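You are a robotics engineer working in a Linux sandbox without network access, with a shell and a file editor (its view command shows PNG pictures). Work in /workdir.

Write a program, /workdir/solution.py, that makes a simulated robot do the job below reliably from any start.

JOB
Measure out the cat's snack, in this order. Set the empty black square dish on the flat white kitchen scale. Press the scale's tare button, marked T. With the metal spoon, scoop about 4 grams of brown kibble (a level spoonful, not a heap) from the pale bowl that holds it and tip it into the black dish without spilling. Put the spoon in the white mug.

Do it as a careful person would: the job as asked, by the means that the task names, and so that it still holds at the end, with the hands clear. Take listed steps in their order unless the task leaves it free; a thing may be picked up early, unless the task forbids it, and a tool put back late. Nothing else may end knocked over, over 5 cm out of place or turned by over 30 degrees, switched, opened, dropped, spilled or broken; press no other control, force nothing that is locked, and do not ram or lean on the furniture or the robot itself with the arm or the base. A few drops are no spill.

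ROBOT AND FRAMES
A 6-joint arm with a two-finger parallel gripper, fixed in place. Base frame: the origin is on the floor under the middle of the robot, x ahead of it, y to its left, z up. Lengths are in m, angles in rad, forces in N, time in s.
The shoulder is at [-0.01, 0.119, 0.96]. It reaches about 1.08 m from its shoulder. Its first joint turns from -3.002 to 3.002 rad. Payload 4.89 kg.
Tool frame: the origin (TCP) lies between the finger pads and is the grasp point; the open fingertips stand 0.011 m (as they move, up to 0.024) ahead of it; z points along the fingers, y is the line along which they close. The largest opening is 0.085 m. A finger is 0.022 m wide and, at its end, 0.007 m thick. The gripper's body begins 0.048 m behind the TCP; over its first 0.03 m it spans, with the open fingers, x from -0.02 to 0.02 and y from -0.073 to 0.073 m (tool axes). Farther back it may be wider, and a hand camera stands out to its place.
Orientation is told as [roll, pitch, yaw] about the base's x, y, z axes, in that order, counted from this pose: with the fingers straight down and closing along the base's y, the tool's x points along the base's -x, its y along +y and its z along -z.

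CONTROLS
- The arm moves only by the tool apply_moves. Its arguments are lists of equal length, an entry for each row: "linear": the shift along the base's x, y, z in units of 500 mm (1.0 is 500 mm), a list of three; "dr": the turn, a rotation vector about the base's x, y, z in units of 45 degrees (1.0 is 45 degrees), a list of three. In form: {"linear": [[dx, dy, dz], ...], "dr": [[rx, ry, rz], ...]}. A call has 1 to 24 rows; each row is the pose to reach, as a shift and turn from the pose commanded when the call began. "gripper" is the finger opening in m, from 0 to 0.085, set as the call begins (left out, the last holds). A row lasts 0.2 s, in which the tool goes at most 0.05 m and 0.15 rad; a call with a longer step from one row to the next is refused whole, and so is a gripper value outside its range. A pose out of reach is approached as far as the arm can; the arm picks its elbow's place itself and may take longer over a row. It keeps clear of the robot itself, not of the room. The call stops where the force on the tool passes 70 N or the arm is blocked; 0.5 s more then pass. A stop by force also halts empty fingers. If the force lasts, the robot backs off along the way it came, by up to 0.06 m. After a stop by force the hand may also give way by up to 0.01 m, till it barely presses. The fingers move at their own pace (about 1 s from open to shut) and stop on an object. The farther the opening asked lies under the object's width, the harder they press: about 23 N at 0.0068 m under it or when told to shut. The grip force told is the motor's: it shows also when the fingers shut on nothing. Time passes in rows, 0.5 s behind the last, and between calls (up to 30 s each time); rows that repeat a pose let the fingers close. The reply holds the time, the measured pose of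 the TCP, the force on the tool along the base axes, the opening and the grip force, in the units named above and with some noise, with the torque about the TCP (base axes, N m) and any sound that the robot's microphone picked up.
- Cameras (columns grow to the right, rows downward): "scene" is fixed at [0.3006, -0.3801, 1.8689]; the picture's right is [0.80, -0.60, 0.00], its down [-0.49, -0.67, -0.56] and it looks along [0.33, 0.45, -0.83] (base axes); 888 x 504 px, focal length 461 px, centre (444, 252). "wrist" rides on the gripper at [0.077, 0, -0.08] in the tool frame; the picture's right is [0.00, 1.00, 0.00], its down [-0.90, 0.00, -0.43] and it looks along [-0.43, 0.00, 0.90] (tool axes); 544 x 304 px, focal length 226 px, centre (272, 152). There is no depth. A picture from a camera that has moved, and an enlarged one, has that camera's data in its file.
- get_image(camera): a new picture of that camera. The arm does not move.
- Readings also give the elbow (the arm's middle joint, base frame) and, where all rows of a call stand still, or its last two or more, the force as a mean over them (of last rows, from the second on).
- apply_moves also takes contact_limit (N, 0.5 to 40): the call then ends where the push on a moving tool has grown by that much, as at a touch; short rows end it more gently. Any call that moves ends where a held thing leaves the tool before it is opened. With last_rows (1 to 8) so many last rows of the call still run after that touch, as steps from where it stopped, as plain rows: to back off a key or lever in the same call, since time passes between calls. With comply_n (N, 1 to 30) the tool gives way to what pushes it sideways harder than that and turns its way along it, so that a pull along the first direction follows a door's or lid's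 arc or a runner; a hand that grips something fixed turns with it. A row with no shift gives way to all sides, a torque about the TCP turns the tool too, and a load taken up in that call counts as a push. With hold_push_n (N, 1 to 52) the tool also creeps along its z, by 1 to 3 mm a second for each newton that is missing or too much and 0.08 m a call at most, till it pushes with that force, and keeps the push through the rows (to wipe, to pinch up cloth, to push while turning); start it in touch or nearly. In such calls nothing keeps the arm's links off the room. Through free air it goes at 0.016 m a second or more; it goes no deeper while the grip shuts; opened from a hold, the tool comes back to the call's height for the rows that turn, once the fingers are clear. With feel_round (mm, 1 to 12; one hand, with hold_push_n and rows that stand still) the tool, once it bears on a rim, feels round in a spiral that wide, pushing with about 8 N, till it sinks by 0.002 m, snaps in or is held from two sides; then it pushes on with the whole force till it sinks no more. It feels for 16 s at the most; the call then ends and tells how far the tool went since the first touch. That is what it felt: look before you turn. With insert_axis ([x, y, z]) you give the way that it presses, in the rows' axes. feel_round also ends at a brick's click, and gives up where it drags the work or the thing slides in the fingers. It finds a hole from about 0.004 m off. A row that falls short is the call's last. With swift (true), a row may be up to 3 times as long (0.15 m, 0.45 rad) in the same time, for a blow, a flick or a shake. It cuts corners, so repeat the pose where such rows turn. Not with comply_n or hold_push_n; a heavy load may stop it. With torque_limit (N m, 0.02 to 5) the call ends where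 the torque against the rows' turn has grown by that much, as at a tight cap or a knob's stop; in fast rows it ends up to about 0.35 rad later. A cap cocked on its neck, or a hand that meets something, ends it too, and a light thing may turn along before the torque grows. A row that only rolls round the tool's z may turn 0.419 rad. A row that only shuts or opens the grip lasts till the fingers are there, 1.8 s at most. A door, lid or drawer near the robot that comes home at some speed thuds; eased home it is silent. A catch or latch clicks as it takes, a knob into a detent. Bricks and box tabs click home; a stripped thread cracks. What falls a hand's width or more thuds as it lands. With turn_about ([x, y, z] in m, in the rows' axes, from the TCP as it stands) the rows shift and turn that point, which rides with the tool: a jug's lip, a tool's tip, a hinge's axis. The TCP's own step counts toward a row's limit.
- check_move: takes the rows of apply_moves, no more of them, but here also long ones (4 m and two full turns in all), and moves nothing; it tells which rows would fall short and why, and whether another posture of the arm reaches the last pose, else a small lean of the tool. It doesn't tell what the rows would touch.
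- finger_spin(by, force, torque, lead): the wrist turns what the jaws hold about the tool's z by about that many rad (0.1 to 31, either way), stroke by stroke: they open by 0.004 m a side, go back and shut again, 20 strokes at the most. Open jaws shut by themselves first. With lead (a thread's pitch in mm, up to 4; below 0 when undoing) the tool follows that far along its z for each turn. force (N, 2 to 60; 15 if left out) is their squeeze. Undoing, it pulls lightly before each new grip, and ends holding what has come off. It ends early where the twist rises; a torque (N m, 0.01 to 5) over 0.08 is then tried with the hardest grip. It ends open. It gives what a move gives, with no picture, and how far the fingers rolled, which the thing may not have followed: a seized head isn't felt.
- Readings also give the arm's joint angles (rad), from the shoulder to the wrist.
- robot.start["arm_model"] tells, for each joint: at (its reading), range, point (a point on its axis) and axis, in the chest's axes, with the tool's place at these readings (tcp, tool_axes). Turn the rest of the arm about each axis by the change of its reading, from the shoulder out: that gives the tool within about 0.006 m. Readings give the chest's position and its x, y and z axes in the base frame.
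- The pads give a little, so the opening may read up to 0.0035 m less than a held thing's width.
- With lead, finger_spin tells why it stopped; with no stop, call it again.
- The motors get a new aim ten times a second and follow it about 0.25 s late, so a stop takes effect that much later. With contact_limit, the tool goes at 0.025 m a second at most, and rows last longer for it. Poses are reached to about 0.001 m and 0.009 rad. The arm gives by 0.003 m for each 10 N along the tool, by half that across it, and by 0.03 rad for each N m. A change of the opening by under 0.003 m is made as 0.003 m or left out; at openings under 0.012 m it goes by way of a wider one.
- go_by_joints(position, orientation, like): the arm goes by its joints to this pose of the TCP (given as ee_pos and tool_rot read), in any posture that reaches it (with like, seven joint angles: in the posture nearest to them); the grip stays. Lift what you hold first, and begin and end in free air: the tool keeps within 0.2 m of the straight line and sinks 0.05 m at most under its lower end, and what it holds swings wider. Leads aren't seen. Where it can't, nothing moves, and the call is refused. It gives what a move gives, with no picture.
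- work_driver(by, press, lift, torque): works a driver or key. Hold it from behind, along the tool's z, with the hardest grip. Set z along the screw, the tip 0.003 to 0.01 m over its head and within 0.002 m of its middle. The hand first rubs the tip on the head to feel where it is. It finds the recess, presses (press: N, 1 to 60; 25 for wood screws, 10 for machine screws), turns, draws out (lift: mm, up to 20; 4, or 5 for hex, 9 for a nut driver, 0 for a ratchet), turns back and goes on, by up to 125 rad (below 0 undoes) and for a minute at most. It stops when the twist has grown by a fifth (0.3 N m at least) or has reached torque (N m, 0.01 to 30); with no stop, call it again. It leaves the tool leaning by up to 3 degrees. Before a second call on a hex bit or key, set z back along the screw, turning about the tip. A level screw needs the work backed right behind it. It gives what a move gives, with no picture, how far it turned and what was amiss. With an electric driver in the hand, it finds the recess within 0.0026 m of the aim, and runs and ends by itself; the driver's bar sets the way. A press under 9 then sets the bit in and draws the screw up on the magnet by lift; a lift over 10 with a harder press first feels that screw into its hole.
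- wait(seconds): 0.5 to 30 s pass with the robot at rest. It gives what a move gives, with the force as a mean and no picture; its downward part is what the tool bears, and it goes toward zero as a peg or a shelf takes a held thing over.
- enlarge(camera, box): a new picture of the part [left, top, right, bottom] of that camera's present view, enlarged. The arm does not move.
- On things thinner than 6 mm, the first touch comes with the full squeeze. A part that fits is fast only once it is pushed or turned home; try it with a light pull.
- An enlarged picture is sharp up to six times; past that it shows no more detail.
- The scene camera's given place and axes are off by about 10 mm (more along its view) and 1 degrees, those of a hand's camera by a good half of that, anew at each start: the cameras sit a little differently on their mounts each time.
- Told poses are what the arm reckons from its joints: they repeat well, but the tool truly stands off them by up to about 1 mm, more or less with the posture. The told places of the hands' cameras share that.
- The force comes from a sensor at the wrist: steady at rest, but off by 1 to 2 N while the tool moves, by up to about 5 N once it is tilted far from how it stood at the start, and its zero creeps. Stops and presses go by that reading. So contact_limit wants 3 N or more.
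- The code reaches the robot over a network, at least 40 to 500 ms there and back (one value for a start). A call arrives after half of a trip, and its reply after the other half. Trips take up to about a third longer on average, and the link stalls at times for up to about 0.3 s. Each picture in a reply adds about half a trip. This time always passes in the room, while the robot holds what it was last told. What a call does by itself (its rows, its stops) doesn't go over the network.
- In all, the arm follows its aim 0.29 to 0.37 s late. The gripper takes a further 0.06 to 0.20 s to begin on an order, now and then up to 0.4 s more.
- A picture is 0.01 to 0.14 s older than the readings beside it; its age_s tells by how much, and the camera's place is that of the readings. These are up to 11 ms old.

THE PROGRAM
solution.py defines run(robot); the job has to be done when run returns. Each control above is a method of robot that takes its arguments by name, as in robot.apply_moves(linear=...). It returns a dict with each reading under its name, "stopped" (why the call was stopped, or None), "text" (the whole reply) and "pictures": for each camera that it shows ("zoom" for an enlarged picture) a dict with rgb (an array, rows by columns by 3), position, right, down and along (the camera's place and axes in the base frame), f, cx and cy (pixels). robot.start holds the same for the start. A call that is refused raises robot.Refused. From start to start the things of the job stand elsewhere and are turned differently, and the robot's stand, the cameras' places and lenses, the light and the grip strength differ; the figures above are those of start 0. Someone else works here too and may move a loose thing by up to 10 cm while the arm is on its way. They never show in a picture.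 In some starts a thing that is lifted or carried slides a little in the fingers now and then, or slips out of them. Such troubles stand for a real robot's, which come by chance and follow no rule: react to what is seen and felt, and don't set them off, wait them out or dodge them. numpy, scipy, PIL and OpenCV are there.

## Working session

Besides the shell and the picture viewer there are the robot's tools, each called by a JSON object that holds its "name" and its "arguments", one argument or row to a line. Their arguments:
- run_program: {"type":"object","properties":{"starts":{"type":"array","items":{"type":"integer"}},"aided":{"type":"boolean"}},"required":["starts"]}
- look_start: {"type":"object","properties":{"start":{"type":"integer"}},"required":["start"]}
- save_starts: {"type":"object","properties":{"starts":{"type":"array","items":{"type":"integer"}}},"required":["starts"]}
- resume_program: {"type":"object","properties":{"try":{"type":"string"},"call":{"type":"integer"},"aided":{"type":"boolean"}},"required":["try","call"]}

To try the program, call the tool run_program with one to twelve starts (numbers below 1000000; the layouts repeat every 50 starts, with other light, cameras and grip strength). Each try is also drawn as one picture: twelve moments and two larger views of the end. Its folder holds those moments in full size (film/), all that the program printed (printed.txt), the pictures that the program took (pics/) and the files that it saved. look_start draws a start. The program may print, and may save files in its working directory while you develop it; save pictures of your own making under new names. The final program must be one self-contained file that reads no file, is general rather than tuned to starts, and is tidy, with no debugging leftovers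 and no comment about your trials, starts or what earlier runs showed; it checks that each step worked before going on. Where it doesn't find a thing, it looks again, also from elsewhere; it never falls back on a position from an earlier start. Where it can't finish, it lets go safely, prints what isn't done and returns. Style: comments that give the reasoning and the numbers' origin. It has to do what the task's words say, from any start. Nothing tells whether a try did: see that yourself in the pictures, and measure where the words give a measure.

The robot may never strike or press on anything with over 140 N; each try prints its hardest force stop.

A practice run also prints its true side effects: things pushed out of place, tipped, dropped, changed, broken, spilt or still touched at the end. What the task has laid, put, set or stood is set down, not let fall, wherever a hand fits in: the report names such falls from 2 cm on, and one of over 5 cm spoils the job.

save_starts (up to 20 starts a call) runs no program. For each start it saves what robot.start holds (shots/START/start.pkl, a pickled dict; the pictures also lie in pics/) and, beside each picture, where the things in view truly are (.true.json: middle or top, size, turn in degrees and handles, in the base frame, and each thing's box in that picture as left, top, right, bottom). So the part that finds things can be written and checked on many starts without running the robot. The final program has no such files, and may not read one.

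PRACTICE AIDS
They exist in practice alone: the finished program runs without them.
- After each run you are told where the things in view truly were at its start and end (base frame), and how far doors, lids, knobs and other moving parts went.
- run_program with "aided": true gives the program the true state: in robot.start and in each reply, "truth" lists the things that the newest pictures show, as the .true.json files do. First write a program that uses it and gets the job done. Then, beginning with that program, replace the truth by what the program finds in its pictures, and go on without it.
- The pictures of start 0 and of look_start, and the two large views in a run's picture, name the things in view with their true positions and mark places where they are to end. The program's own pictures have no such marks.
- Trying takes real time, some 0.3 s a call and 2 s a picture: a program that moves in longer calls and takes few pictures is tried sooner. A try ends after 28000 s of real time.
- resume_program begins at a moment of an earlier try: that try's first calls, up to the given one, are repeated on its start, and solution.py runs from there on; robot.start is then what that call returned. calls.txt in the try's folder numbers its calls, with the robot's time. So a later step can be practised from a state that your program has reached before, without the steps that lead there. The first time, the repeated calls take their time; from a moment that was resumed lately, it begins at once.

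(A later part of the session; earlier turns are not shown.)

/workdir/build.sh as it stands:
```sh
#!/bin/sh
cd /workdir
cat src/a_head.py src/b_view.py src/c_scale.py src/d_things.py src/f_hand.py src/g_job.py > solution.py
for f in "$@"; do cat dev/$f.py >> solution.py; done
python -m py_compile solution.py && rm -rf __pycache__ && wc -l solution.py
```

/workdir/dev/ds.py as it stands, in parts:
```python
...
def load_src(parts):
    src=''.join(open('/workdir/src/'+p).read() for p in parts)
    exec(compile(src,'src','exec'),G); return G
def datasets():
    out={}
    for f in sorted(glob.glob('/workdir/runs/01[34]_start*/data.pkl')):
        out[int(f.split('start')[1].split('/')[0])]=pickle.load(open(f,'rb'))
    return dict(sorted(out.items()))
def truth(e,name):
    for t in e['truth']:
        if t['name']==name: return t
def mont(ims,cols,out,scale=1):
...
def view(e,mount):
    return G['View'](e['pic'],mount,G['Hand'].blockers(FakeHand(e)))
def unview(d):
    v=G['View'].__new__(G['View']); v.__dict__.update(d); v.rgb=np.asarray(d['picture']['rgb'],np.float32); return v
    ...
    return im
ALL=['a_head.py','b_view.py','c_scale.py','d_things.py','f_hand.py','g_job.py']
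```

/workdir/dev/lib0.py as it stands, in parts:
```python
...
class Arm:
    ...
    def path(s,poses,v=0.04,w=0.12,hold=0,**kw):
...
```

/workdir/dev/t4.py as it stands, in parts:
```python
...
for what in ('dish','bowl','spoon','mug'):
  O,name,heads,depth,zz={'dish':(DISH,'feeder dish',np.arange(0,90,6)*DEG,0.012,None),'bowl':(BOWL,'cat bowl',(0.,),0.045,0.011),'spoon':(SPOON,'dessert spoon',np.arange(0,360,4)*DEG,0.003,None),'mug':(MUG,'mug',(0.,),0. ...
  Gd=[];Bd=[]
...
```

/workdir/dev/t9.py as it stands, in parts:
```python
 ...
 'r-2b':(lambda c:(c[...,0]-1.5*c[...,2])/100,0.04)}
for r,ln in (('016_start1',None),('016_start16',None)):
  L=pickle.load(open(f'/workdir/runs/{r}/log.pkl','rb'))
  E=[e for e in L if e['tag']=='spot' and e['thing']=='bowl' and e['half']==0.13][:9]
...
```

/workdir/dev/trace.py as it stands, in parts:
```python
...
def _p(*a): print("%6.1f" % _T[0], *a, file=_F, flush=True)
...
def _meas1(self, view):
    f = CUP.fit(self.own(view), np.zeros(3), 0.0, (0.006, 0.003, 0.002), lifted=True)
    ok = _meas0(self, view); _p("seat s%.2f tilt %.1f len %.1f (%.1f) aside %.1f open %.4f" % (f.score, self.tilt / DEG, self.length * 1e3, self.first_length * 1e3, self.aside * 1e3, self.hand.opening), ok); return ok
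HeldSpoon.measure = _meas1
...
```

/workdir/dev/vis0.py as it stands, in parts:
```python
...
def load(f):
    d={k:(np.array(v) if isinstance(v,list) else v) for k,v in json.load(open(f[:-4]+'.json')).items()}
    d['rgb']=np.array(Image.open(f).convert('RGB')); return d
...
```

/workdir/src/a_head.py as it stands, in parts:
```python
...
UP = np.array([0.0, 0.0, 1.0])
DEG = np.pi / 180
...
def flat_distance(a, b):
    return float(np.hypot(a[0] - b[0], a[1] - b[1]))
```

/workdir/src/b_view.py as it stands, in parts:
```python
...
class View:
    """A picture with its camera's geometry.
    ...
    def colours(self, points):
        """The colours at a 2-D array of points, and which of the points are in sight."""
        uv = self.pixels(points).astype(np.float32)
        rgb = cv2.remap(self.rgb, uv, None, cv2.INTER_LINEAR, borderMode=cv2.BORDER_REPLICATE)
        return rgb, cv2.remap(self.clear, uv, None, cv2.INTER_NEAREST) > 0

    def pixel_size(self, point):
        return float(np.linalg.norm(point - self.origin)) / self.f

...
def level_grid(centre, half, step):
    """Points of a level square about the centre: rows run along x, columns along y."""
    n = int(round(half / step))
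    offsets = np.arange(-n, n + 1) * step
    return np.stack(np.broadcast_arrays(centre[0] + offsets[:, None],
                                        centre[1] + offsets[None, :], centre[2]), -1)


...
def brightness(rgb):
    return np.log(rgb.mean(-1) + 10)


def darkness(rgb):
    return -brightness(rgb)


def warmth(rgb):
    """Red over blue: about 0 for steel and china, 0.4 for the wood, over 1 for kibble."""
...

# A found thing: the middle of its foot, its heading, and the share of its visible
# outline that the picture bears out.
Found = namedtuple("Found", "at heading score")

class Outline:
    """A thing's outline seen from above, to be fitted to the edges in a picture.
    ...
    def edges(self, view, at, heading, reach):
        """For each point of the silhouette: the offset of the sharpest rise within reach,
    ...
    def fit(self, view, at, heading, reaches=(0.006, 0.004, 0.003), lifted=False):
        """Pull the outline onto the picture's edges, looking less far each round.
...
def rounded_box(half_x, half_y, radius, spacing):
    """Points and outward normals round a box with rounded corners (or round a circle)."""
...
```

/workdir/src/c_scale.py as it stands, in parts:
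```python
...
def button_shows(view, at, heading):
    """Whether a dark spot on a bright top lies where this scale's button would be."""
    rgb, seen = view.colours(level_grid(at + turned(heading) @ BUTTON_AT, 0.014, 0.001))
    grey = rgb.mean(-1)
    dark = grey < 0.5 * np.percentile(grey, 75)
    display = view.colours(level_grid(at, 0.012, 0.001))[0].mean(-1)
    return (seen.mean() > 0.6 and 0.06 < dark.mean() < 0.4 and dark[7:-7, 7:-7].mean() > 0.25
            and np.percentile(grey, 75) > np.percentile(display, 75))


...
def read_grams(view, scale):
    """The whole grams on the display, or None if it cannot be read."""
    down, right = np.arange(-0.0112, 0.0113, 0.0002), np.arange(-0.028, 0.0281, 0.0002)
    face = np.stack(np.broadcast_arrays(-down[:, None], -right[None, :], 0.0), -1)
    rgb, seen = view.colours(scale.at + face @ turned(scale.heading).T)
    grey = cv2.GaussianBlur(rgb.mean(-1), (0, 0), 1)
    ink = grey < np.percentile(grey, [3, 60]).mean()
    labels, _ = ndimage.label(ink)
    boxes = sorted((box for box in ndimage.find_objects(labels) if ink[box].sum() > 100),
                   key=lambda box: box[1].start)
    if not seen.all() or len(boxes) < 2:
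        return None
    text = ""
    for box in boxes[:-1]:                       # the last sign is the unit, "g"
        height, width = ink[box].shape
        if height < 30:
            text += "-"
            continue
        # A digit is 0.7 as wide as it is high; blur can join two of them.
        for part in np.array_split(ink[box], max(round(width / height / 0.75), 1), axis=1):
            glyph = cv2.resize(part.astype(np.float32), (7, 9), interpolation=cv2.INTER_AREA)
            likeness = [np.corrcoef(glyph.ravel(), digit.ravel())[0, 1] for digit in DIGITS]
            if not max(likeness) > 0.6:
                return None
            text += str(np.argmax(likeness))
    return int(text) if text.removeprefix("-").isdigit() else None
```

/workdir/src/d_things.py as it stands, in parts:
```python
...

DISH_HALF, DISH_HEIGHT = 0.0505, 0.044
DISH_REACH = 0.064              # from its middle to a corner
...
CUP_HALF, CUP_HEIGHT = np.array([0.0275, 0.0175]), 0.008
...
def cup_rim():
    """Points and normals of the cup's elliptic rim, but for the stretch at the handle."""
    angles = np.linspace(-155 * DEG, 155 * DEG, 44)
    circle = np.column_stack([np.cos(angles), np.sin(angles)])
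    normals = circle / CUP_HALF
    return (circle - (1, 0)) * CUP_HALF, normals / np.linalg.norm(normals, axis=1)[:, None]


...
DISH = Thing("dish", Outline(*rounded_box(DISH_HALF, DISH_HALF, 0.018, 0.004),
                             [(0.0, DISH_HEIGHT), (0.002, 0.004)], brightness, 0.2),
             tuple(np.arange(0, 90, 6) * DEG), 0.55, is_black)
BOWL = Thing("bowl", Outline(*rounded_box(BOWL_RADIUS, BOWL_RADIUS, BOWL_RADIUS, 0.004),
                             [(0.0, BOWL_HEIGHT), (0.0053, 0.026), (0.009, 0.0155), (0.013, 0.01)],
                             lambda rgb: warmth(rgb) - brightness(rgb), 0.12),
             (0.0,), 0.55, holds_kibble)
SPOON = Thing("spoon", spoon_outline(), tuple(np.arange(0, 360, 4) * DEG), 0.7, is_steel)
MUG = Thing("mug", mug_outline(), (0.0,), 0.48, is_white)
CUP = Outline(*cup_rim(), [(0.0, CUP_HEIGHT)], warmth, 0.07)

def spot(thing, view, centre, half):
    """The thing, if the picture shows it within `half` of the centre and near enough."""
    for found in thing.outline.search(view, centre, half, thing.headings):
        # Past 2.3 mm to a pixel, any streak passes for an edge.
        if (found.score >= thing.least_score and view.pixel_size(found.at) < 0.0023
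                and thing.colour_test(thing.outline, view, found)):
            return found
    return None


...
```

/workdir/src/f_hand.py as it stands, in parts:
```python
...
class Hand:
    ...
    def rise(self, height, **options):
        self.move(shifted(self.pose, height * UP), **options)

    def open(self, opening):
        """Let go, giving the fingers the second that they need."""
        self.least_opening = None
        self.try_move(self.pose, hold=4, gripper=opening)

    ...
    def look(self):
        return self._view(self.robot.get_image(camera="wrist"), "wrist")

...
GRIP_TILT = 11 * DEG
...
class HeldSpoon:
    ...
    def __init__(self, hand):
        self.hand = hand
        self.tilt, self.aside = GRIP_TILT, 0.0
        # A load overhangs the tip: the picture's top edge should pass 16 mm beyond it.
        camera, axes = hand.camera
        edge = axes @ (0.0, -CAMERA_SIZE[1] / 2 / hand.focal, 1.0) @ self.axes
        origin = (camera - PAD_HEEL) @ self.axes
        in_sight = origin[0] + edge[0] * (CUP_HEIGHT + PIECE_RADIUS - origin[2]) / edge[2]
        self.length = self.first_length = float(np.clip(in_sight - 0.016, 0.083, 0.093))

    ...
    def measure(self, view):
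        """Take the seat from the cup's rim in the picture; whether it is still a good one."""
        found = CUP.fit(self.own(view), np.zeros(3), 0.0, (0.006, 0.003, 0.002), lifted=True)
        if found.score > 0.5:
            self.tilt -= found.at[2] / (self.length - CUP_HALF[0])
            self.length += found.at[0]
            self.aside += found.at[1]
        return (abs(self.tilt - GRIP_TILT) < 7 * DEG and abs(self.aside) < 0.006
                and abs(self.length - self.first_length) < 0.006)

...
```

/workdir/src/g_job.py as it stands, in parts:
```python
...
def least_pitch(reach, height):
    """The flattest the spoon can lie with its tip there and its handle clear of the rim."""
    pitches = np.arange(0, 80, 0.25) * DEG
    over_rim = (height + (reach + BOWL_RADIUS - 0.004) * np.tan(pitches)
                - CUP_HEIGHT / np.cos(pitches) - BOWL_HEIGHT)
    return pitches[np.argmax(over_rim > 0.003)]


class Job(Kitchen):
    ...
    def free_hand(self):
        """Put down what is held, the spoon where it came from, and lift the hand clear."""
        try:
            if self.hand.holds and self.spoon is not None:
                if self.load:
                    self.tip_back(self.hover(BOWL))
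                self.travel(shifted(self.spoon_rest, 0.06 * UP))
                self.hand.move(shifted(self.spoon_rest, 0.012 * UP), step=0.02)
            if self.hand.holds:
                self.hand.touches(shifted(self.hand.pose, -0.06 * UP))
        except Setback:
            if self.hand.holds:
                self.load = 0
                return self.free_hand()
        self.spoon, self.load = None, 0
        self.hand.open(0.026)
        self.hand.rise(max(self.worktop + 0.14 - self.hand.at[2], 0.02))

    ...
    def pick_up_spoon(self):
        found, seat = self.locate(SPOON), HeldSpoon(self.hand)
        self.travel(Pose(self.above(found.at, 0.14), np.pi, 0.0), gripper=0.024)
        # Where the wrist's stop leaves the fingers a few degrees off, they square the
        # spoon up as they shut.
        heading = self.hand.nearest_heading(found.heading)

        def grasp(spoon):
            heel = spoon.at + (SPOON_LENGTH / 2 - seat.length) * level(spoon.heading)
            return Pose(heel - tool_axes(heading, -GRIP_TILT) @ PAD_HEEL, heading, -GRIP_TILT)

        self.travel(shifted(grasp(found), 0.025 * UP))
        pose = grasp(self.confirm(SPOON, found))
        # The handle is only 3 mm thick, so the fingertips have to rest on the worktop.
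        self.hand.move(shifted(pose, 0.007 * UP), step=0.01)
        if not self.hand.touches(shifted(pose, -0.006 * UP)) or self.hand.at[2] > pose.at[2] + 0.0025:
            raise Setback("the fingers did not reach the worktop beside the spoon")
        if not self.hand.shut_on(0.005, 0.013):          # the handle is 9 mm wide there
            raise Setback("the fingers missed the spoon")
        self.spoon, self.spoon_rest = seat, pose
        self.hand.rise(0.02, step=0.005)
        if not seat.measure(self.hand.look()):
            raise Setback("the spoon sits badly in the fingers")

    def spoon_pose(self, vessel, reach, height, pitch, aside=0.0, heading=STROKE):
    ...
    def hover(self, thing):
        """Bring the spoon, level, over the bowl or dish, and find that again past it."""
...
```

```bash
cd /workdir/dev && cat > t10.py <<'E'
from ds import *
load_src(ALL); globals().update(G)
# dish size under several features, on wood (old data) and on the scale (new logs)
items=[]
for r in ('016_start1','016_start16'):
  L=pickle.load(open(f'/workdir/runs/{r}/log.pkl','rb'))
  items+=[(unview(e['view']),e['found']) for e in L if e['tag']=='spot' and e['thing']=='dish' and e['found'] is not None][:7]
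for s,d in datasets().items():
    e=[e for e in d['log'] if e['tag']=='dish'][0]; v=View(e['pic'],d['mount']); c=np.array(truth(e,'feeder dish')['centre']); c[2]=d['scale'][0][2]-0.018
    f=spot(DISH,v,c,0.05)
    if f: items.append((v,f))
for name,(f,st) in {'log10':(brightness,0.2),'log60':(lambda c:np.log(c.mean(-1)+60),0.1),'lin':(lambda c:c.mean(-1)/100,0.08)}.items():
    O=Outline(*rounded_box(DISH_HALF, DISH_HALF, 0.018, 0.004),[(0.0, DISH_HEIGHT), (0.002, 0.004)], f, st); out=[]
    for v,g in items:
        h=O.fit(v,g[0],g[1]); p,n,off,sh,se=O.edges(v,h.at,h.heading,0.004); rim=p[:,2]>h.at[2]+0.02
        out.append('%s%.2f:%.1f/%.1f'%('S' if g[0][2]>0.92 else '',h.score,1e3*off[sh&se&rim].mean(),1e3*off[sh&se&~rim].mean() if (sh&se&~rim).any() else 9))
    print(name,' '.join(out))
E
python t10.py
```

```text
log10 1.00:-0.5/9.0 0.92:-0.6/-0.6 S0.99:-0.8/-1.6 S0.97:-0.7/-2.0 S0.95:-0.8/-1.8 S1.00:-0.8/-1.7 S0.98:-0.8/-1.5 1.00:-0.8/9.0 0.85:-0.6/-0.8 1.00:-0.7/9.0 0.85:-0.6/-1.0 S0.58:-1.0/-2.7 S0.59:-1.0/-2.6 S0.65:-1.0/-2.5 1.00:-0.5/9.0 0.92:-0.9/9.0 0.76:-1.2/9.0 0.76:-1.1/9.0 0.99:-0.5/9.0 0.78:-0.9/9.0 0.74:-1.3/9.0 0.95:-0.7/9.0 1.00:-0.7/9.0 0.95:-0.9/9.0
log60 1.00:-0.4/9.0 0.94:-0.5/-0.4 S1.00:-0.7/-0.9 S1.00:-0.6/-1.1 S1.00:-0.7/-1.0 S1.00:-0.8/-0.9 S1.00:-0.7/-0.8 1.00:-0.6/9.0 0.86:-0.4/-0.8 1.00:-0.6/9.0 0.88:-0.4/-0.7 S1.00:-1.0/-1.2 S1.00:-0.9/-1.4 S0.98:-0.9/-1.2 1.00:-0.4/9.0 1.00:-0.7/9.0 0.90:-0.9/9.0 0.89:-0.9/9.0 0.99:-0.3/9.0 0.90:-0.7/9.0 0.77:-1.0/9.0 1.00:-0.6/9.0 1.00:-0.6/9.0 1.00:-0.7/9.0
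lin 1.00:-0.3/9.0 0.94:-0.4/-0.1 S1.00:-0.7/-0.2 S1.00:-0.6/-0.4 S1.00:-0.7/-0.4 S1.00:-0.7/-0.4 S1.00:-0.6/-0.2 1.00:-0.5/9.0 0.88:-0.3/-0.7 1.00:-0.5/9.0 0.88:-0.3/-0.7 S1.00:-0.8/-0.5 S1.00:-0.8/-0.4 S1.00:-0.7/-0.4 1.00:-0.4/9.0 1.00:-0.6/9.0 1.00:-0.8/9.0 0.98:-0.8/9.0 0.99:-0.3/9.0 0.93:-0.6/9.0 0.97:-0.9/9.0 1.00:-0.6/9.0 0.99:-0.5/9.0 1.00:-0.5/9.0
```

```bash
cd /workdir && python - <<'E'
import re
def sub(f,a,b,c=1):
    s=open('src/'+f).read(); assert a in s,(f,a); open('src/'+f,'w').write(s.replace(a,b,c))
sub('b_view.py','''def darkness(rgb):
    return -brightness(rgb)


''','')
sub('b_view.py','''

# A found thing:''','''

# At a very strong edge the logarithm rises fastest on the dark side, up to 2 mm off the
# true place. So the black dish and the bright steel are outlined in plain grey levels.

def grey(rgb):
    return rgb.mean(-1)


def lack_of_blue(rgb):
    return -rgb[..., 2]


# A found thing:''')
sub('c_scale.py','''    grey = rgb.mean(-1)
    dark = grey < 0.5 * np.percentile(grey, 75)
    display = view.colours(level_grid(at, 0.012, 0.001))[0].mean(-1)
    return (seen.mean() > 0.6 and 0.06 < dark.mean() < 0.4 and dark[7:-7, 7:-7].mean() > 0.25
            and np.percentile(grey, 75) > np.percentile(display, 75))''','''    top = np.percentile(grey(rgb), 75)
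    dark = grey(rgb) < 0.5 * top
    display = grey(view.colours(level_grid(at, 0.012, 0.001))[0])
    return (seen.mean() > 0.6 and 0.06 < dark.mean() < 0.4 and dark[7:-7, 7:-7].mean() > 0.25
            and top > np.percentile(display, 75))''')
sub('c_scale.py','''    grey = cv2.GaussianBlur(rgb.mean(-1), (0, 0), 1)
    ink = grey < np.percentile(grey, [3, 60]).mean()''','''    shade = cv2.GaussianBlur(grey(rgb), (0, 0), 1)
    ink = shade < np.percentile(shade, [3, 60]).mean()''')
sub('c_scale.py','''worst




''','''worst


''')
sub('d_things.py','DISH_HALF, DISH_HEIGHT = 0.0505','DISH_HALF, DISH_HEIGHT = 0.050')
sub('d_things.py','(0.002, 0.004)], brightness, 0.2)','(0.002, 0.004)], grey, 10)')
sub('d_things.py','CUP = Outline(*cup_rim(), [(0.0, CUP_HEIGHT)], warmth, 0.07)','''CUP = Outline(*cup_rim(), [(0.0, CUP_HEIGHT)], lack_of_blue, 4)

# A spoon held over the bowl hides the kibble; then the outline alone has to convince.
BOWL_PAST_SPOON = BOWL._replace(least_score=0.75, colour_test=lambda *_: True)''')
sub('d_things.py','view.pixel_size(found.at) < 0.0023','view.pixel_size(rim) < 0.0023')
sub('d_things.py','''        # Past 2.3''','''        rim = found.at + thing.outline.rings[0, 0, 2] * UP
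        # Past 2.3''')
sub('g_job.py','self.hover(BOWL)','self.hover(BOWL_PAST_SPOON)',5)
E
cd dev && cat > t11.py <<'E'
from ds import *
load_src(ALL); globals().update(G)
N={'dish':'feeder dish','bowl':'cat bowl','spoon':'dessert spoon','mug':'mug'}
for s,d in datasets().items():
    z=d['scale'][0][2]-0.018; T={}
    for e in d['log']:
        for t in e['truth']: T.setdefault(t['name'],np.array(t.get('centre',[0,0,0])))
    out=[]
    for th in (DISH,BOWL,SPOON,MUG):
        for e,y in zip([e for e in d['log'] if e['tag']=='survey'],(0.35,0.05,-0.28)):
            f=spot(th,View(e['pic'],d['mount']),np.array([0.64,y,z]),0.24)
            if f: out.append('%s %.2f e%.0f'%(th.name,f.score,1e3*flat_distance(f.at,T[N[th.name]])))
    print(s,'; '.join(out))
E
python t11.py
```

```text
1 dish 0.98 e0; dish 0.95 e1; bowl 1.00 e2; spoon 1.00 e0; mug 0.71 e18
2 dish 0.96 e1; dish 0.83 e3; bowl 1.00 e2; spoon 0.99 e1; mug 0.66 e18
3 dish 0.98 e3; dish 0.98 e1; bowl 0.83 e1; spoon 1.00 e2; spoon 1.00 e0; mug 0.62 e19
5 dish 0.97 e1; dish 0.57 e14; bowl 1.00 e1; bowl 1.00 e2; spoon 1.00 e2; mug 0.69 e19
6 dish 0.73 e3; dish 0.90 e2; bowl 0.91 e0; spoon 0.96 e1; spoon 0.84 e1; mug 0.65 e20
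7 dish 0.90 e3; dish 0.97 e2; bowl 1.00 e3; spoon 0.85 e2; mug 0.60 e17
9 dish 0.71 e1; dish 0.80 e2; bowl 0.85 e1; spoon 1.00 e1; mug 0.64 e18
13 dish 0.98 e2; dish 0.99 e1; bowl 0.99 e3; bowl 1.00 e1; spoon 1.00 e1; mug 0.74 e19
17 dish 0.98 e1; bowl 1.00 e2; bowl 1.00 e1; spoon 0.95 e1; mug 0.70 e17; mug 0.57 e17
18 dish 0.99 e1; dish 0.99 e1; bowl 0.88 e1; bowl 0.88 e2; spoon 0.92 e2; spoon 0.99 e3; mug 0.54 e19
```

```bash
cd /workdir && cat > dev/ed.py <<'E'
def sub(f,a,b,c=1):
    p='/workdir/'+(f if '/' in f else 'src/'+f)
    s=open(p).read(); assert a in s,(f,a); open(p,'w').write(s.replace(a,b,c))
E
python - <<'E'
import sys; sys.path.insert(0,'dev')
from ed import sub
sub('f_hand.py','''        self.tilt, self.aside = GRIP_TILT, 0.0
''','''        self.tilt, self.aside = GRIP_TILT, 0.0
        self.bias = None
''')
sub('f_hand.py','''            self.tilt -= found.at[2] / (self.length - CUP_HALF[0])
''','''            if self.bias is None:
                self.bias = found.at[2]
            self.tilt -= (found.at[2] - self.bias) / (self.length - CUP_HALF[0])
''')
sub('g_job.py','''        self.hand.rise(0.02, step=0.005)
''','''        seat.measure(self.hand.look())
        self.hand.rise(0.02, step=0.005)
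''')
sub('dev/trace.py','''_p("seat s%.2f tilt''','''_p("bias %.1f" % (1e3 * (self.bias or 0)), "seat s%.2f tilt''')
E
./build.sh trace
```

```text
1324 solution.py
```

{"name": "run_program", "arguments": {
  "starts": [1,2,3]
}}

```text
start 1: the program ran to its end; ended at 232 s after 142 calls; force stops 0; side effects: none; picture: runs/017_start1/film.png
truly, at the start (base frame, m): feeder dish middle [0.524, -0.095, 0.932], turned 81.0 degrees; kitchen scale pan top [0.618, -0.31, 0.928], turned -90.0 degrees; kitchen scale tare button middle [0.514, -0.365, 0.929], slid to -0.0 (shut 0.0, open 0.002); dessert spoon middle [0.529, 0.37, 0.914], turned 33.0 degrees; cat bowl middle [0.593, 0.082, 0.932], turned -85.0 degrees; mug middle [0.766, 0.274, 0.96], turned -120.0 degrees; kettle lid middle [0.818, 0.118, 1.125], turned to -0.0 degrees (shut 0.0, open 82.0); frother lid middle [0.735, -0.15, 1.098], turned -110.0 degrees; kettle middle [0.802, 0.141, 1.024], turned 125.0 degrees; frothing jug middle [0.743, -0.128, 1.022], turned -110.0 degrees; milk frother start button middle [0.677, -0.129, 0.941], slid to -0.0 (shut 0.0, open 0.002); kettle base middle [0.82, 0.115, 0.921], turned 125.0 degrees; milk frother middle [0.735, -0.15, 0.939], turned -110.0 degrees
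truly, at the end (base frame, m): feeder dish middle [0.619, -0.311, 0.95], turned 90.0 degrees; kitchen scale pan top [0.618, -0.31, 0.928], turned -90.0 degrees; kitchen scale tare button middle [0.514, -0.365, 0.929], slid to -0.0 (shut 0.0, open 0.002); dessert spoon middle [0.53, 0.371, 0.914], turned 33.0 degrees; cat bowl middle [0.593, 0.082, 0.932], turned -85.0 degrees; mug middle [0.766, 0.274, 0.96], turned -120.0 degrees; frother lid middle [0.735, -0.15, 1.098], turned -110.0 degrees; frothing jug middle [0.743, -0.128, 1.022], turned -110.0 degrees; kettle lid middle [0.818, 0.118, 1.125], turned to -0.0 degrees (shut 0.0, open 82.0); milk frother start button middle [0.677, -0.129, 0.941], slid to -0.0 (shut 0.0, open 0.002); kettle middle [0.802, 0.141, 1.024], turned 125.0 degrees; milk frother middle [0.735, -0.15, 0.939], turned -110.0 degrees; match box middle [0.82, -0.29, 1.184], turned -10.0 degrees; kettle base middle [0.82, 0.115, 0.921], turned 125.0 degrees; kitchen scale middle [0.6, -0.31, 0.919], turned -90.0 degrees; kettle switch middle [0.868, 0.216, 0.948], turned to 0.0 degrees (shut 0.0, open 14.0)
truly, parts that move: kitchen scale tare button slides from 0 (shut) to 2 (open) mm: -0 at the start, -0 to 1.1 on the way, -0 at the end; kettle lid turns from 0 (shut) to 82 (open) degrees: -0 at the start, -0 to -0 on the way, -0 at the end; milk frother start button slides from 0 (shut) to 2 (open) mm: -0 at the start, -0 to -0 on the way, -0 at the end; kettle switch turns from 0 (shut) to 14 (open) degrees: 0 at the start, 0 to 0 on the way, 0 at the end; microwave door turns from 0 (shut) to 100 (open) degrees: 0 at the start, 0 to 0 on the way, 0 at the end; microwave power dial turns from 0 (shut) to 180 (open) degrees: 180 at the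 start, 180 to 180 on the way, 180 at the end; microwave timer dial turns from 0 (shut) to 300 (open) degrees: 0 at the start, 0 to 0 on the way, 0 at the end; microwave turntable turns from 0 (shut) to 90 (open) degrees: 0 at the start, 0 to 0 on the way, 0 at the end
Looking again: the spoon has shifted in the fingers.
Stopping: the bowl was not found.
Not done: putting the spoon in the mug. The scale last showed 5 g.
counts [4, 1, 12, 9]

start 2: the program crashed; ended at 266 s after 145 calls; force stops 0; side effects: none; picture: runs/017_start2/film.png
truly, at the start (base frame, m): feeder dish middle [0.596, -0.134, 0.932], turned 93.0 degrees; kitchen scale pan top [0.668, -0.31, 0.928], turned -90.0 degrees; kitchen scale tare button middle [0.564, -0.365, 0.929], slid to -0.0 (shut 0.0, open 0.002); dessert spoon middle [0.659, 0.316, 0.914], turned -143.0 degrees; cat bowl middle [0.62, 0.02, 0.932], turned 2.0 degrees; mug middle [0.816, 0.274, 0.96], turned -120.0 degrees; kitchen scale middle [0.65, -0.31, 0.919], turned -90.0 degrees; microwave door middle [0.798, -0.409, 1.046], turned to 0.0 degrees (shut 0.0, open 100.0); chocolate gift box middle [0.66, -0.54, 0.942], turned -94.0 degrees; frother lid middle [0.785, -0.15, 1.098], turned -110.0 degrees; match box middle [0.87, -0.29, 1.184], turned -10.0 degrees
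truly, at the end (base frame, m): feeder dish middle [0.669, -0.31, 0.95], turned 90.0 degrees; kitchen scale pan top [0.668, -0.31, 0.928], turned -90.0 degrees; kitchen scale tare button middle [0.564, -0.365, 0.929], slid to -0.0 (shut 0.0, open 0.002); dessert spoon middle [0.844, 0.281, 0.992], turned 62.0 degrees; cat bowl middle [0.62, 0.02, 0.932], turned 2.0 degrees; mug middle [0.816, 0.274, 0.96], turned -120.0 degrees; small tray middle [0.835, 0.31, 0.916], turned -85.0 degrees; kitchen roll middle [1.025, 0.385, 1.025], turned -90.0 degrees; kettle switch middle [0.918, 0.216, 0.948], turned to 0.0 degrees (shut 0.0, open 14.0); kettle lid middle [0.868, 0.118, 1.125], turned to -0.0 degrees (shut 0.0, open 82.0); kettle middle [0.852, 0.141, 1.024], turned 125.0 degrees; dish brush middle [0.86, 0.61, 0.928], turned -20.0 degrees; kettle base middle [0.87, 0.115, 0.921], turned 125.0 degrees
truly, parts that move: kitchen scale tare button slides from 0 (shut) to 2 (open) mm: -0 at the start, -0 to 1.3 on the way, -0 at the end; microwave door turns from 0 (shut) to 100 (open) degrees: 0 at the start, 0 to 0 on the way, 0 at the end; kettle lid turns from 0 (shut) to 82 (open) degrees: -0 at the start, -0 to -0 on the way, -0 at the end; milk frother start button slides from 0 (shut) to 2 (open) mm: -0 at the start, -0 to -0 on the way, -0 at the end; washing machine soap drawer slides from 0 (shut) to 200 (open) mm: 0 at the start, 0 to 0 on the way, 0 at the end; microwave power dial turns from 0 (shut) to 180 (open) degrees: 180 at the start, 180 to 180 on the way, 180 at the end; microwave timer dial turns from 0 (shut) to 300 (open) degrees: 0 at the start, 0 to 0 on the way, 0 at the end; microwave turntable turns from 0 (shut) to 90 (open) degrees: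 0 at the start, 0 to 0 on the way, 0 at the end
Looking again: the spoon has shifted in the fingers.
counts [7, 6, 5, 9]
Traceback (most recent call last):
  File "solution.py", line 1322, in run
    try: _run0(robot)
         ~~~~~^^^^^^^
  File "solution.py", line 1264, in run
    job.work()
    ~~~~~~~~^^
  File "solution.py", line 980, in work
    self.put_spoon_in_mug()
    ~~~~~~~~~~~~~~~~~~~~~^^
  File "solution.py", line 1311, in g
    r = f(self, *a, **k)
  File "solution.py", line 1249, in put_spoon_in_mug
    if np.mean(np.abs(self.mug_mouth(view, found.at if found else mug) - empty) > 0.2) < 0.05:
                      ~~~~~~~~~~~~~~^^^^^^^^^^^^^^^^^^^^^^^^^^^^^^^^^^
  File "solution.py", line 1305, in _mouth1
    if len(_M) > 1: _p("mouth change", [round(float(np.mean(np.abs(m - _M[-2]) > t)), 3) for t in (0.1, 0.2, 0.3)])
                                                                   ~~^~~~~~~~
ValueError: operands could not be broadcast together with shapes (3205,) (3207,)

start 3: the program ran to its end; ended at 248 s after 124 calls; force stops 0; side effects: none; picture: runs/017_start3/film.png
truly, at the start (base frame, m): feeder dish middle [0.564, -0.173, 0.932], turned -32.0 degrees; kitchen scale pan top [0.618, -0.36, 0.928], turned -90.0 degrees; kitchen scale tare button middle [0.514, -0.415, 0.929], slid to -0.0 (shut 0.0, open 0.002); dessert spoon middle [0.567, 0.205, 0.914], turned 126.0 degrees; cat bowl middle [0.526, 0.029, 0.932], turned -101.0 degrees; mug middle [0.766, 0.224, 0.96], turned -120.0 degrees; frother lid middle [0.735, -0.2, 1.098], turned -110.0 degrees; frothing jug middle [0.743, -0.178, 1.022], turned -110.0 degrees; milk frother start button middle [0.677, -0.179, 0.941], slid to -0.0 (shut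 0.0, open 0.002); kitchen scale middle [0.6, -0.36, 0.919], turned -90.0 degrees; match box middle [0.82, -0.34, 1.184], turned -10.0 degrees; milk frother middle [0.735, -0.2, 0.939], turned -110.0 degrees; microwave door middle [0.748, -0.459, 1.046], turned to 0.0 degrees (shut 0.0, open 100.0); kettle lid middle [0.818, 0.068, 1.125], turned to -0.0 degrees (shut 0.0, open 82.0)
truly, at the end (base frame, m): feeder dish middle [0.567, -0.218, 0.932], turned 1.0 degrees; kitchen scale pan top [0.618, -0.36, 0.928], turned -90.0 degrees; kitchen scale tare button middle [0.514, -0.415, 0.929], slid to -0.0 (shut 0.0, open 0.002); dessert spoon middle [0.567, 0.205, 0.914], turned 126.0 degrees; cat bowl middle [0.526, 0.029, 0.932], turned -101.0 degrees; mug middle [0.766, 0.224, 0.96], turned -120.0 degrees; milk frother start button middle [0.677, -0.179, 0.941], slid to -0.0 (shut 0.0, open 0.002); frother lid middle [0.735, -0.2, 1.098], turned -110.0 degrees; kitchen scale middle [0.6, -0.36, 0.919], turned -90.0 degrees; frothing jug middle [0.743, -0.178, 1.022], turned -110.0 degrees; milk frother middle [0.735, -0.2, 0.939], turned -110.0 degrees; washing machine program dial middle [0.508, -0.167, 0.764], turned to 0.0 degrees (shut 0.0, open 315.0); microwave door middle [0.748, -0.459, 1.046], turned to 0.0 degrees (shut 0.0, open 100.0); match box middle [0.82, -0.34, 1.184], turned -10.0 degrees; washing machine soap drawer middle [0.599, 0.011, 0.758], slid to 0.0 (shut 0.0, open 0.2); chocolate gift box middle [0.61, -0.59, 0.942], turned -94.0 degrees
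truly, parts that move: kitchen scale tare button slides from 0 (shut) to 2 (open) mm: -0 at the start, -0 to -0 on the way, -0 at the end; milk frother start button slides from 0 (shut) to 2 (open) mm: -0 at the start, -0 to -0 on the way, -0 at the end; microwave door turns from 0 (shut) to 100 (open) degrees: 0 at the start, 0 to 0 on the way, 0 at the end; kettle lid turns from 0 (shut) to 82 (open) degrees: -0 at the start, -0 to -0 on the way, -0 at the end; kettle switch turns from 0 (shut) to 14 (open) degrees: 0 at the start, 0 to 0 on the way, 0 at the end; washing machine soap drawer slides from 0 (shut) to 200 (open) mm: 0 at the start, 0 to 0 on the way, 0 at the end; washing machine program dial turns from 0 (shut) to 315 (open) degrees: 0 at the start, 0 to 0 on the way, 0 at the end; microwave turntable turns from 0 (shut) to 90 (open) degrees: 0 at the start, 0 to 0 on the way, 0 at the end
Looking again: the held thing slipped out.
Looking again: the dish is not where it was.
Looking again: the dish is not where it was.
Looking again: the dish is not where it was.
Looking again: the dish is not where it was.
Looking again: the dish is not where it was.
Looking again: the dish is not where it was.
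Looking again: the dish is not where it was.
Looking again: the dish is not where it was.
Looking again: the dish is not where it was.
Looking again: the dish is not where it was.
Looking again: the dish is not where it was.
Stopping: too many setbacks.
Not done: setting the dish on the scale; taring the scale; measuring out 4 g of kibble; putting the spoon in the mug. The scale last showed 0 g.
counts []
```

```bash
cd /workdir && sed -n '14,$p' runs/017_start1/trace.txt | cut -c1-170; echo; sed -n '14,$p' runs/017_start2/trace.txt | cut -c1-170; echo; head -24 runs/017_start3/trace.txt | cut -c1-220
```

```text
  70.7 scale_stands -> True
  73.8    stop: stopped in row 11: the force on the tool changed by as much as was asked; the commanded po [ 0.5143 -0.3656  0.9526] [-0.4  0.3  3.1]
  77.4 scale_stands -> True
  77.4 read_display -> 0
  77.4 tare -> None
  81.3 spot bowl 0.15 -> (0.5924 0.0812 0.9099 h0.0 s1.00)
  84.5 spot mug 0.15 -> (0.7756 0.2902 0.9099 h-0.0 s0.79)
  87.4 spot spoon 0.15 -> (0.5297 0.3701 0.9099 h122.8 s0.97)
  93.2 spot spoon 0.02 -> (0.5289 0.3709 0.9099 h123.0 s0.93)
  96.6    stop: stopped in row 6: the force on the tool changed by as much as was asked; the commanded pos [0.524  0.3783 0.9349] [-0.6 -0.3  0.6]
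  98.6 shut_on 0.005 0.013 -> True
  98.6   opening 0.0094 [0.524  0.3783 0.9352]
  98.6 bias -2.2 seat s0.77 tilt 11.0 len 86.9 (86.5) aside -0.2 open 0.0094 True
 100.7 bias -2.2 seat s0.68 tilt 12.6 len 86.2 (86.5) aside -0.1 open 0.0094 True
 107.4 bias -2.2 seat s0.98 tilt 7.5 len 87.7 (86.5) aside -0.1 open 0.0094 True
 107.4 spot bowl 0.13 -> (0.5925 0.0815 0.9099 h0.0 s1.00)
 117.3 count 4
 117.3 scoop 0.014 -> 4
 122.0 bias -2.2 seat s0.91 tilt 7.3 len 87.9 (86.5) aside -0.0 open 0.0094 True
 122.0 spot bowl 0.13 -> (0.5923 0.0813 0.9099 h-0.0 s1.00)
 131.8 count 1
 131.8 scoop 0.006046511627906976 -> 1
 136.4 bias -2.2 seat s0.95 tilt 7.0 len 87.9 (86.5) aside 0.0 open 0.0094 True
 136.4 spot bowl 0.13 -> (0.5926 0.0814 0.9099 h-0.0 s1.00)
 146.3 count 12
 146.3 scoop -0.006406976744186048 -> 12
 151.0 bias -2.2 seat s0.93 tilt 6.3 len 88.0 (86.5) aside -0.0 open 0.0094 True
 151.0 spot bowl 0.13 -> (0.5926 0.0813 0.9099 h-0.0 s1.00)
 160.9 count 9
 160.9 scoop -0.0023604651162790714 -> 9
 168.0 spot dish 0.13 -> (0.6193 -0.3117 0.9279 h0.2 s0.92)
 175.4 read_display -> 5
 180.6 bias -2.2 seat s0.64 tilt 21.8 len 83.2 (86.5) aside 1.3 open 0.0094 False
 187.1    stop: stopped in row 9: the force on the tool changed by as much as was asked; the commanded pos [0.5239 0.3789 0.9353] [-0.3  0.2  0.6]
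 190.2 free_hand -> None
 195.5 spot dish 0.15 -> (0.6193 -0.3114 0.9279 h0.4 s1.00)
 197.9 scale_stands -> True
 197.9 read_display -> 5
 201.9 spot bowl 0.15 -> None
 203.1 spot bowl 0.15 -> None
 204.3 spot bowl 0.15 -> None
 208.1 spot bowl 0.15 -> None
 211.0 spot bowl 0.15 -> None
 213.9 spot bowl 0.15 -> None
 216.7 spot bowl 0.15 -> None
 219.6 spot bowl 0.15 -> None
 222.6 spot bowl 0.15 -> None
 225.4 spot bowl 0.15 -> None
 228.3 spot bowl 0.15 -> None
 232.0 free_hand -> None

  77.7 scale_stands -> True
  81.1    stop: stopped in row 11: the force on the tool changed by as much as was asked; the commanded po [ 0.5634 -0.3655  0.9532] [-0.2  0.1  2.6]
  84.8 scale_stands -> True
  84.8 read_display -> 0
  84.8 tare -> None
  89.0 spot bowl 0.15 -> (0.6190 0.0198 0.9105 h0.0 s1.00)
  92.8 spot mug 0.15 -> (0.8260 0.2896 0.9105 h0.0 s0.68)
  94.5 spot spoon 0.15 -> (0.6600 0.3148 0.9105 h307.5 s1.00)
 104.2 spot spoon 0.02 -> (0.6591 0.3146 0.9105 h307.2 s1.00)
 107.9    stop: stopped in row 6: the force on the tool changed by as much as was asked; the commanded pos [0.6616 0.3112 0.9358] [ 0.5 -0.2 -0.2]
 109.9 shut_on 0.005 0.013 -> True
 109.9   opening 0.0094 [0.6614 0.3112 0.9361]
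 109.9 bias 1.4 seat s1.00 tilt 11.0 len 91.6 (91.7) aside -0.0 open 0.0094 True
 112.0 bias 1.4 seat s1.00 tilt 10.9 len 91.6 (91.7) aside 0.0 open 0.0094 True
 115.8 bias 1.4 seat s0.91 tilt 11.9 len 86.4 (91.7) aside -0.1 open 0.0094 True
 115.8 spot bowl 0.13 -> (0.6190 0.0197 0.9105 h-0.0 s1.00)
 126.1 count 7
 126.1 scoop 0.014 -> 7
 131.1 bias 1.4 seat s0.95 tilt 11.7 len 86.3 (91.7) aside -0.2 open 0.0094 True
 131.1 spot bowl 0.13 -> (0.6190 0.0197 0.9105 h-0.0 s1.00)
 141.4 count 6
 141.4 scoop 0.010546511627906976 -> 6
 146.6 bias 1.4 seat s0.95 tilt 12.1 len 86.5 (91.7) aside -0.2 open 0.0094 True
 146.6 spot bowl 0.13 -> (0.6188 0.0197 0.9105 h-0.0 s1.00)
 156.9 count 5
 156.9 scoop 0.005593023255813952 -> 5
 162.1 bias 1.4 seat s0.93 tilt 12.2 len 86.4 (91.7) aside -0.2 open 0.0094 True
 162.1 spot bowl 0.13 -> (0.6190 0.0197 0.9105 h-0.0 s1.00)
 172.5 count 9
 172.5 scoop -0.0008604651162790718 -> 9
 178.3 spot dish 0.13 -> (0.6681 -0.3107 0.9285 h0.3 s0.96)
 185.9 read_display -> 4
 191.3 bias 1.4 seat s0.61 tilt 19.9 len 82.8 (91.7) aside -0.9 open 0.0083 False
 202.3    stop: stopped in row 8: the force on the tool changed by as much as was asked; the commanded pos [0.6616 0.3117 0.9391] [-0.4 -0.5  2.1]
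 206.1 free_hand -> None
 211.7 spot dish 0.15 -> (0.6682 -0.3099 0.9285 h0.1 s1.00)
 214.5 scale_stands -> True
 214.5 read_display -> 4
 218.6 spot bowl 0.15 -> (0.6189 0.0196 0.9105 h-0.0 s1.00)
 222.3 spot mug 0.15 -> (0.8254 0.2898 0.9105 h0.0 s0.73)
 224.1 spot spoon 0.15 -> (0.6644 0.3315 0.9105 h304.4 s1.00)
 233.6 spot spoon 0.02 -> (0.6642 0.3311 0.9105 h304.1 s1.00)
 237.5    stop: stopped in row 7: the force on the tool changed by as much as was asked; the commanded pos [0.6663 0.3277 0.9357] [ 0.6 -0.1  0.4]
 240.1 shut_on 0.005 0.013 -> True
 240.1   opening 0.0094 [0.6662 0.3277 0.936 ]
 240.1 bias 2.0 seat s1.00 tilt 11.0 len 91.4 (91.7) aside 0.3 open 0.0094 True
 242.3 bias 2.0 seat s1.00 tilt 11.0 len 91.4 (91.7) aside 0.3 open 0.0094 True
 249.9 bias 2.0 seat s0.50 tilt 11.0 len 91.4 (91.7) aside 0.3 open 0.0094 True
 253.4 spot mug 0.02 -> (0.8234 0.2890 0.9105 h0.0 s0.52)
 266.1 spot mug 0.02 -> (0.8239 0.2891 0.9105 h-0.0 s0.56)

  28.8 get_bearings -> None
  28.8 [-0.001  -0.0023  0.0069  0.0027 -0.0043  0.0105] (0.5143 -0.3620 0.9288 h0.8 s0.60) {'dish': ['[0.564, -0.1737, 0.9108]', '[0.5638, -0.1724, 0.9108]'], 'bowl': ['[0.5267, 0.0299, 0.9108]'], 'spoon': ['[0.5665, 0.
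  35.7 spot dish 0.15 -> (0.5641 -0.1727 0.9108 h58.3 s1.00)
  39.0 spot bowl 0.15 -> (0.5260 0.0294 0.9108 h-0.0 s0.78)
  43.7 spot dish 0.02 -> (0.5640 -0.1731 0.9108 h58.3 s0.96)
  49.1 shut_on 0.0012 0.008 -> True
  49.1   opening 0.0029 [ 0.5219 -0.1475  0.9576]
  53.4    stop: stopped in row 11: the held thing left the tool; the commanded pose is now the measured on [ 0.5186 -0.3001  0.988 ] [-0.2  0.1 -0.2]
  56.5 free_hand -> None
  61.0 spot dish 0.15 -> (0.5659 -0.2191 0.9108 h1.4 s0.69)
  64.0 spot dish 0.04 -> (0.5664 -0.2177 0.9108 h1.1 s0.97)
  67.5 spot bowl 0.15 -> (0.5257 0.0296 0.9108 h0.0 s0.81)
  73.0 spot dish 0.02 -> (0.5665 -0.2251 0.9108 h-0.0 s0.74)
  76.4 free_hand -> None
  80.7 spot dish 0.15 -> (0.5666 -0.2178 0.9108 h1.3 s0.97)
  84.1 spot bowl 0.15 -> (0.5257 0.0296 0.9108 h-0.0 s0.79)
  89.7 spot dish 0.02 -> (0.5665 -0.2251 0.9108 h-0.1 s0.75)
  93.3 free_hand -> None
  97.6 spot dish 0.15 -> (0.5668 -0.2179 0.9108 h1.3 s0.97)
 101.1 spot bowl 0.15 -> (0.5258 0.0300 0.9108 h-0.0 s0.81)
 106.7 spot dish 0.02 -> (0.5663 -0.2252 0.9108 h0.5 s0.76)
 110.1 free_hand -> None
 114.3 spot dish 0.15 -> (0.5669 -0.2177 0.9108 h1.3 s0.97)
 117.8 spot bowl 0.15 -> (0.5259 0.0298 0.9108 h-0.0 s0.80)
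```

View /workdir/runs/017_start2/film.png

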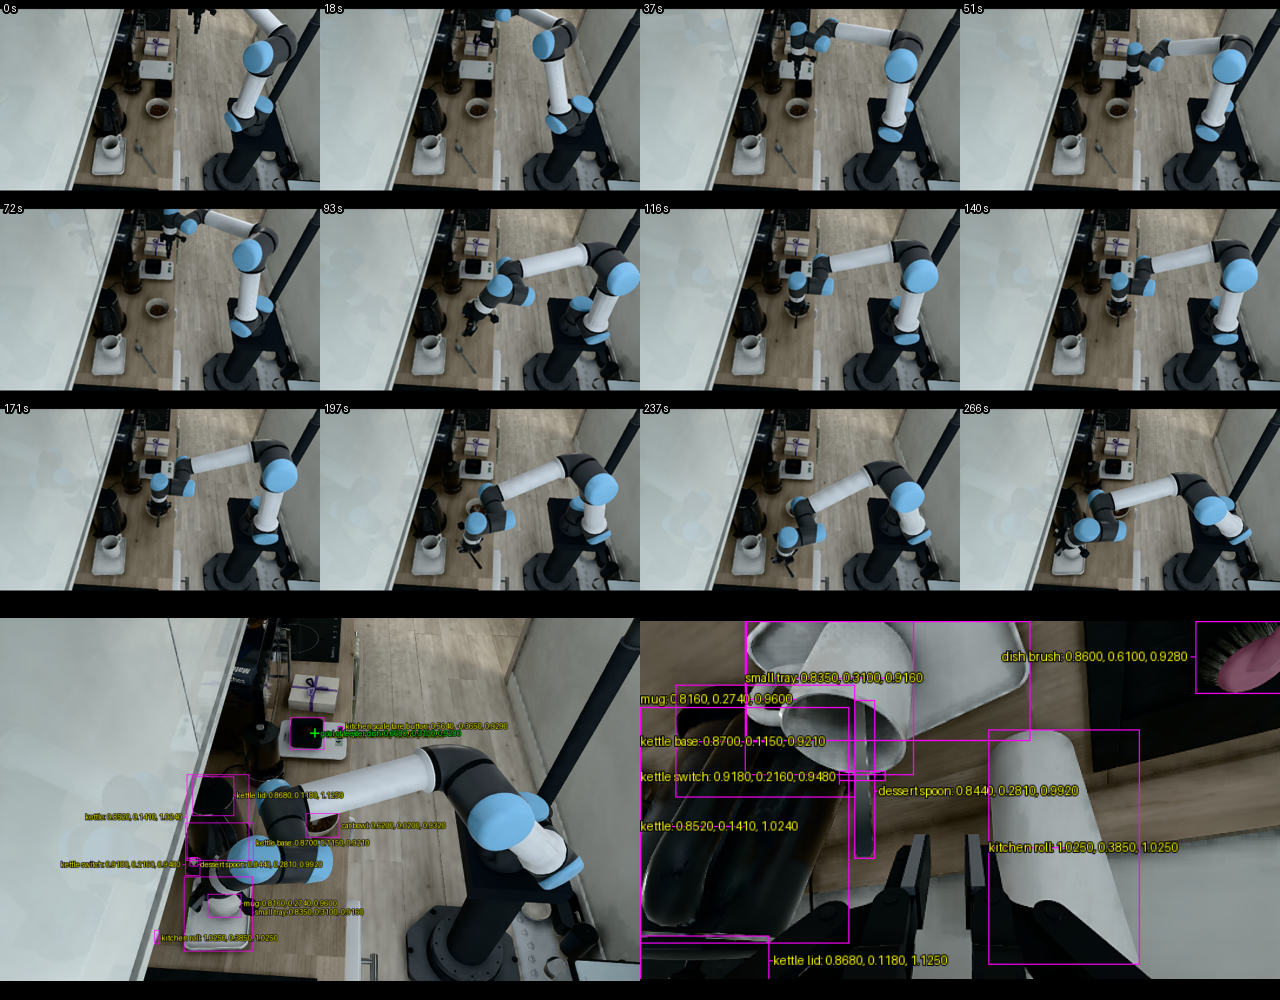

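```bash
cd /workdir/dev && cat > t12.py <<'E'
from ds import *
load_src(ALL); globals().update(G)
ims=[]
for r in sys.argv[1:]:
  L=pickle.load(open(f'/workdir/runs/{r}/log.pkl','rb'))
  for e in L:
    if e['tag']!='count': continue
    v=unview(e['views'][-1]); print(v.rgb.shape,v.f)
    g=level_grid(np.array([-0.02,0,CUP_HEIGHT]),0.042,0.00028)[::-1,::-1]
    im=(255*(v.colours(g)[0]/255)**0.6).copy()
    cv2.putText(im,'%s n=%d'%(r[4:],e['n']),(5,20),0,0.6,(255,255,0),2)
    ims.append(im)
mont(ims,4,'a')
E
python t12.py 017_start1 017_start2
```

```text
(304, 544, 3) 403.9
(304, 544, 3) 402.6
(304, 544, 3) 401.3
(304, 544, 3) 397.4
(304, 544, 3) 438.4
(304, 544, 3) 438.4
(304, 544, 3) 440.0
(304, 544, 3) 440.0
```

View /workdir/view/a.png

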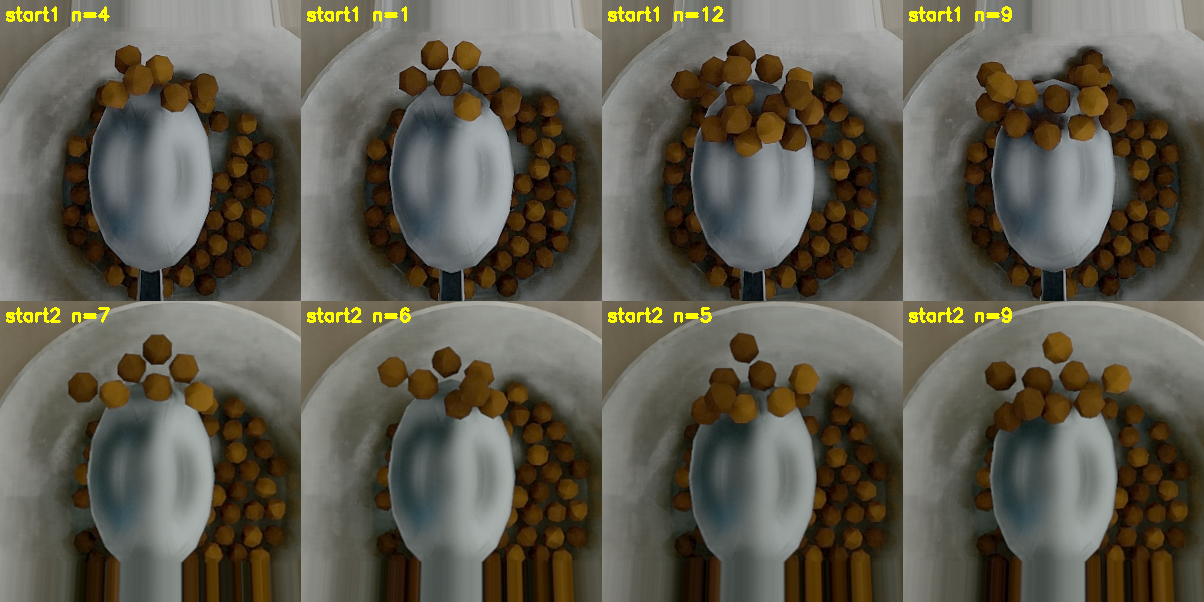

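```bash
cd /workdir/dev && cat > t13.py <<'E'
from ds import *
load_src(ALL); globals().update(G)
prof=np.array([(0,0.007),(0.042,0.007),(0.05,0.013),(0.055,0.024),(0.059,0.035),(0.061,0.043),(0.0653,0.043),(0.06,0.02)])
P=np.vstack([np.linspace(a,b,40) for a,b in zip(prof,prof[1:])])
for tilt,pz,L in ((25,0.0145,0.079),(25,0.012,0.079),(25,0.012,0.075),(20,0.012,0.077),(25,0.009,0.076)):
    t=tilt*DEG; A=np.array([[np.cos(t),0,np.sin(t)],[0,-1,0],[np.sin(t),0,-np.cos(t)]])
    pts=np.array([(x,y,z) for x in (-0.011,0.011) for y in (0.012,) for z in np.linspace(0.024,-0.012,10)])
    sp=(pts-(0,0,pz))@A-(L,0,CUP_HEIGHT)
    out=[]
    for start in (-0.01,0.0,0.01,0.02,0.035):
        floor,steep=0.0115,55*DEG
        path=[(start,floor,steep)]+[(reach, floor, steep + (least_pitch(reach, floor) - steep) * share) for share in (0.25, 0.5, 0.75, 1.0) for reach in [start + (0.04 - start) * share]]
        path += [(reach, height, least_pitch(reach, height)) for reach, height in ((0.045, 0.0145), (0.05, 0.017), (0.054, 0.024), (0.056, 0.035))]+[(0.05, 0.048, 2 * DEG)]
        best=(9,)
        for a,b in zip(path,path[1:]):
            for r,h,p in np.linspace(a,b,10):
                x=r+sp[:,0]*np.cos(p)+sp[:,2]*np.sin(p); z=h-sp[:,0]*np.sin(p)+sp[:,2]*np.cos(p); rr=np.hypot(x,sp[:,1])
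                d=np.hypot(rr[:,None]-P[:,0],z[:,None]-P[:,1]).min()
                if d<best[0]: best=(d,r,p/DEG)
        out.append('%.1f@%.3f/%.0f'%(best[0]*1e3,*best[1:]))
    print(tilt,pz,L,out)
E
python t13.py
```

```text
25 0.0145 0.079 ['2.8@0.023/36', '5.0@0.026/37', '7.0@0.040/23', '7.0@0.040/23', '7.0@0.040/23']
25 0.012 0.079 ['1.2@0.022/37', '3.7@0.024/38', '6.1@0.040/23', '6.1@0.040/23', '6.1@0.040/23']
25 0.012 0.075 ['2.6@0.019/39', '5.6@0.021/41', '8.6@0.040/23', '8.6@0.040/23', '8.6@0.040/23']
20 0.012 0.077 ['1.8@0.022/37', '4.4@0.024/38', '6.8@0.040/23', '6.8@0.040/23', '6.8@0.040/23']
25 0.009 0.076 ['0.2@0.018/40', '3.3@0.020/42', '6.8@0.040/23', '6.8@0.040/23', '6.8@0.040/23']
```

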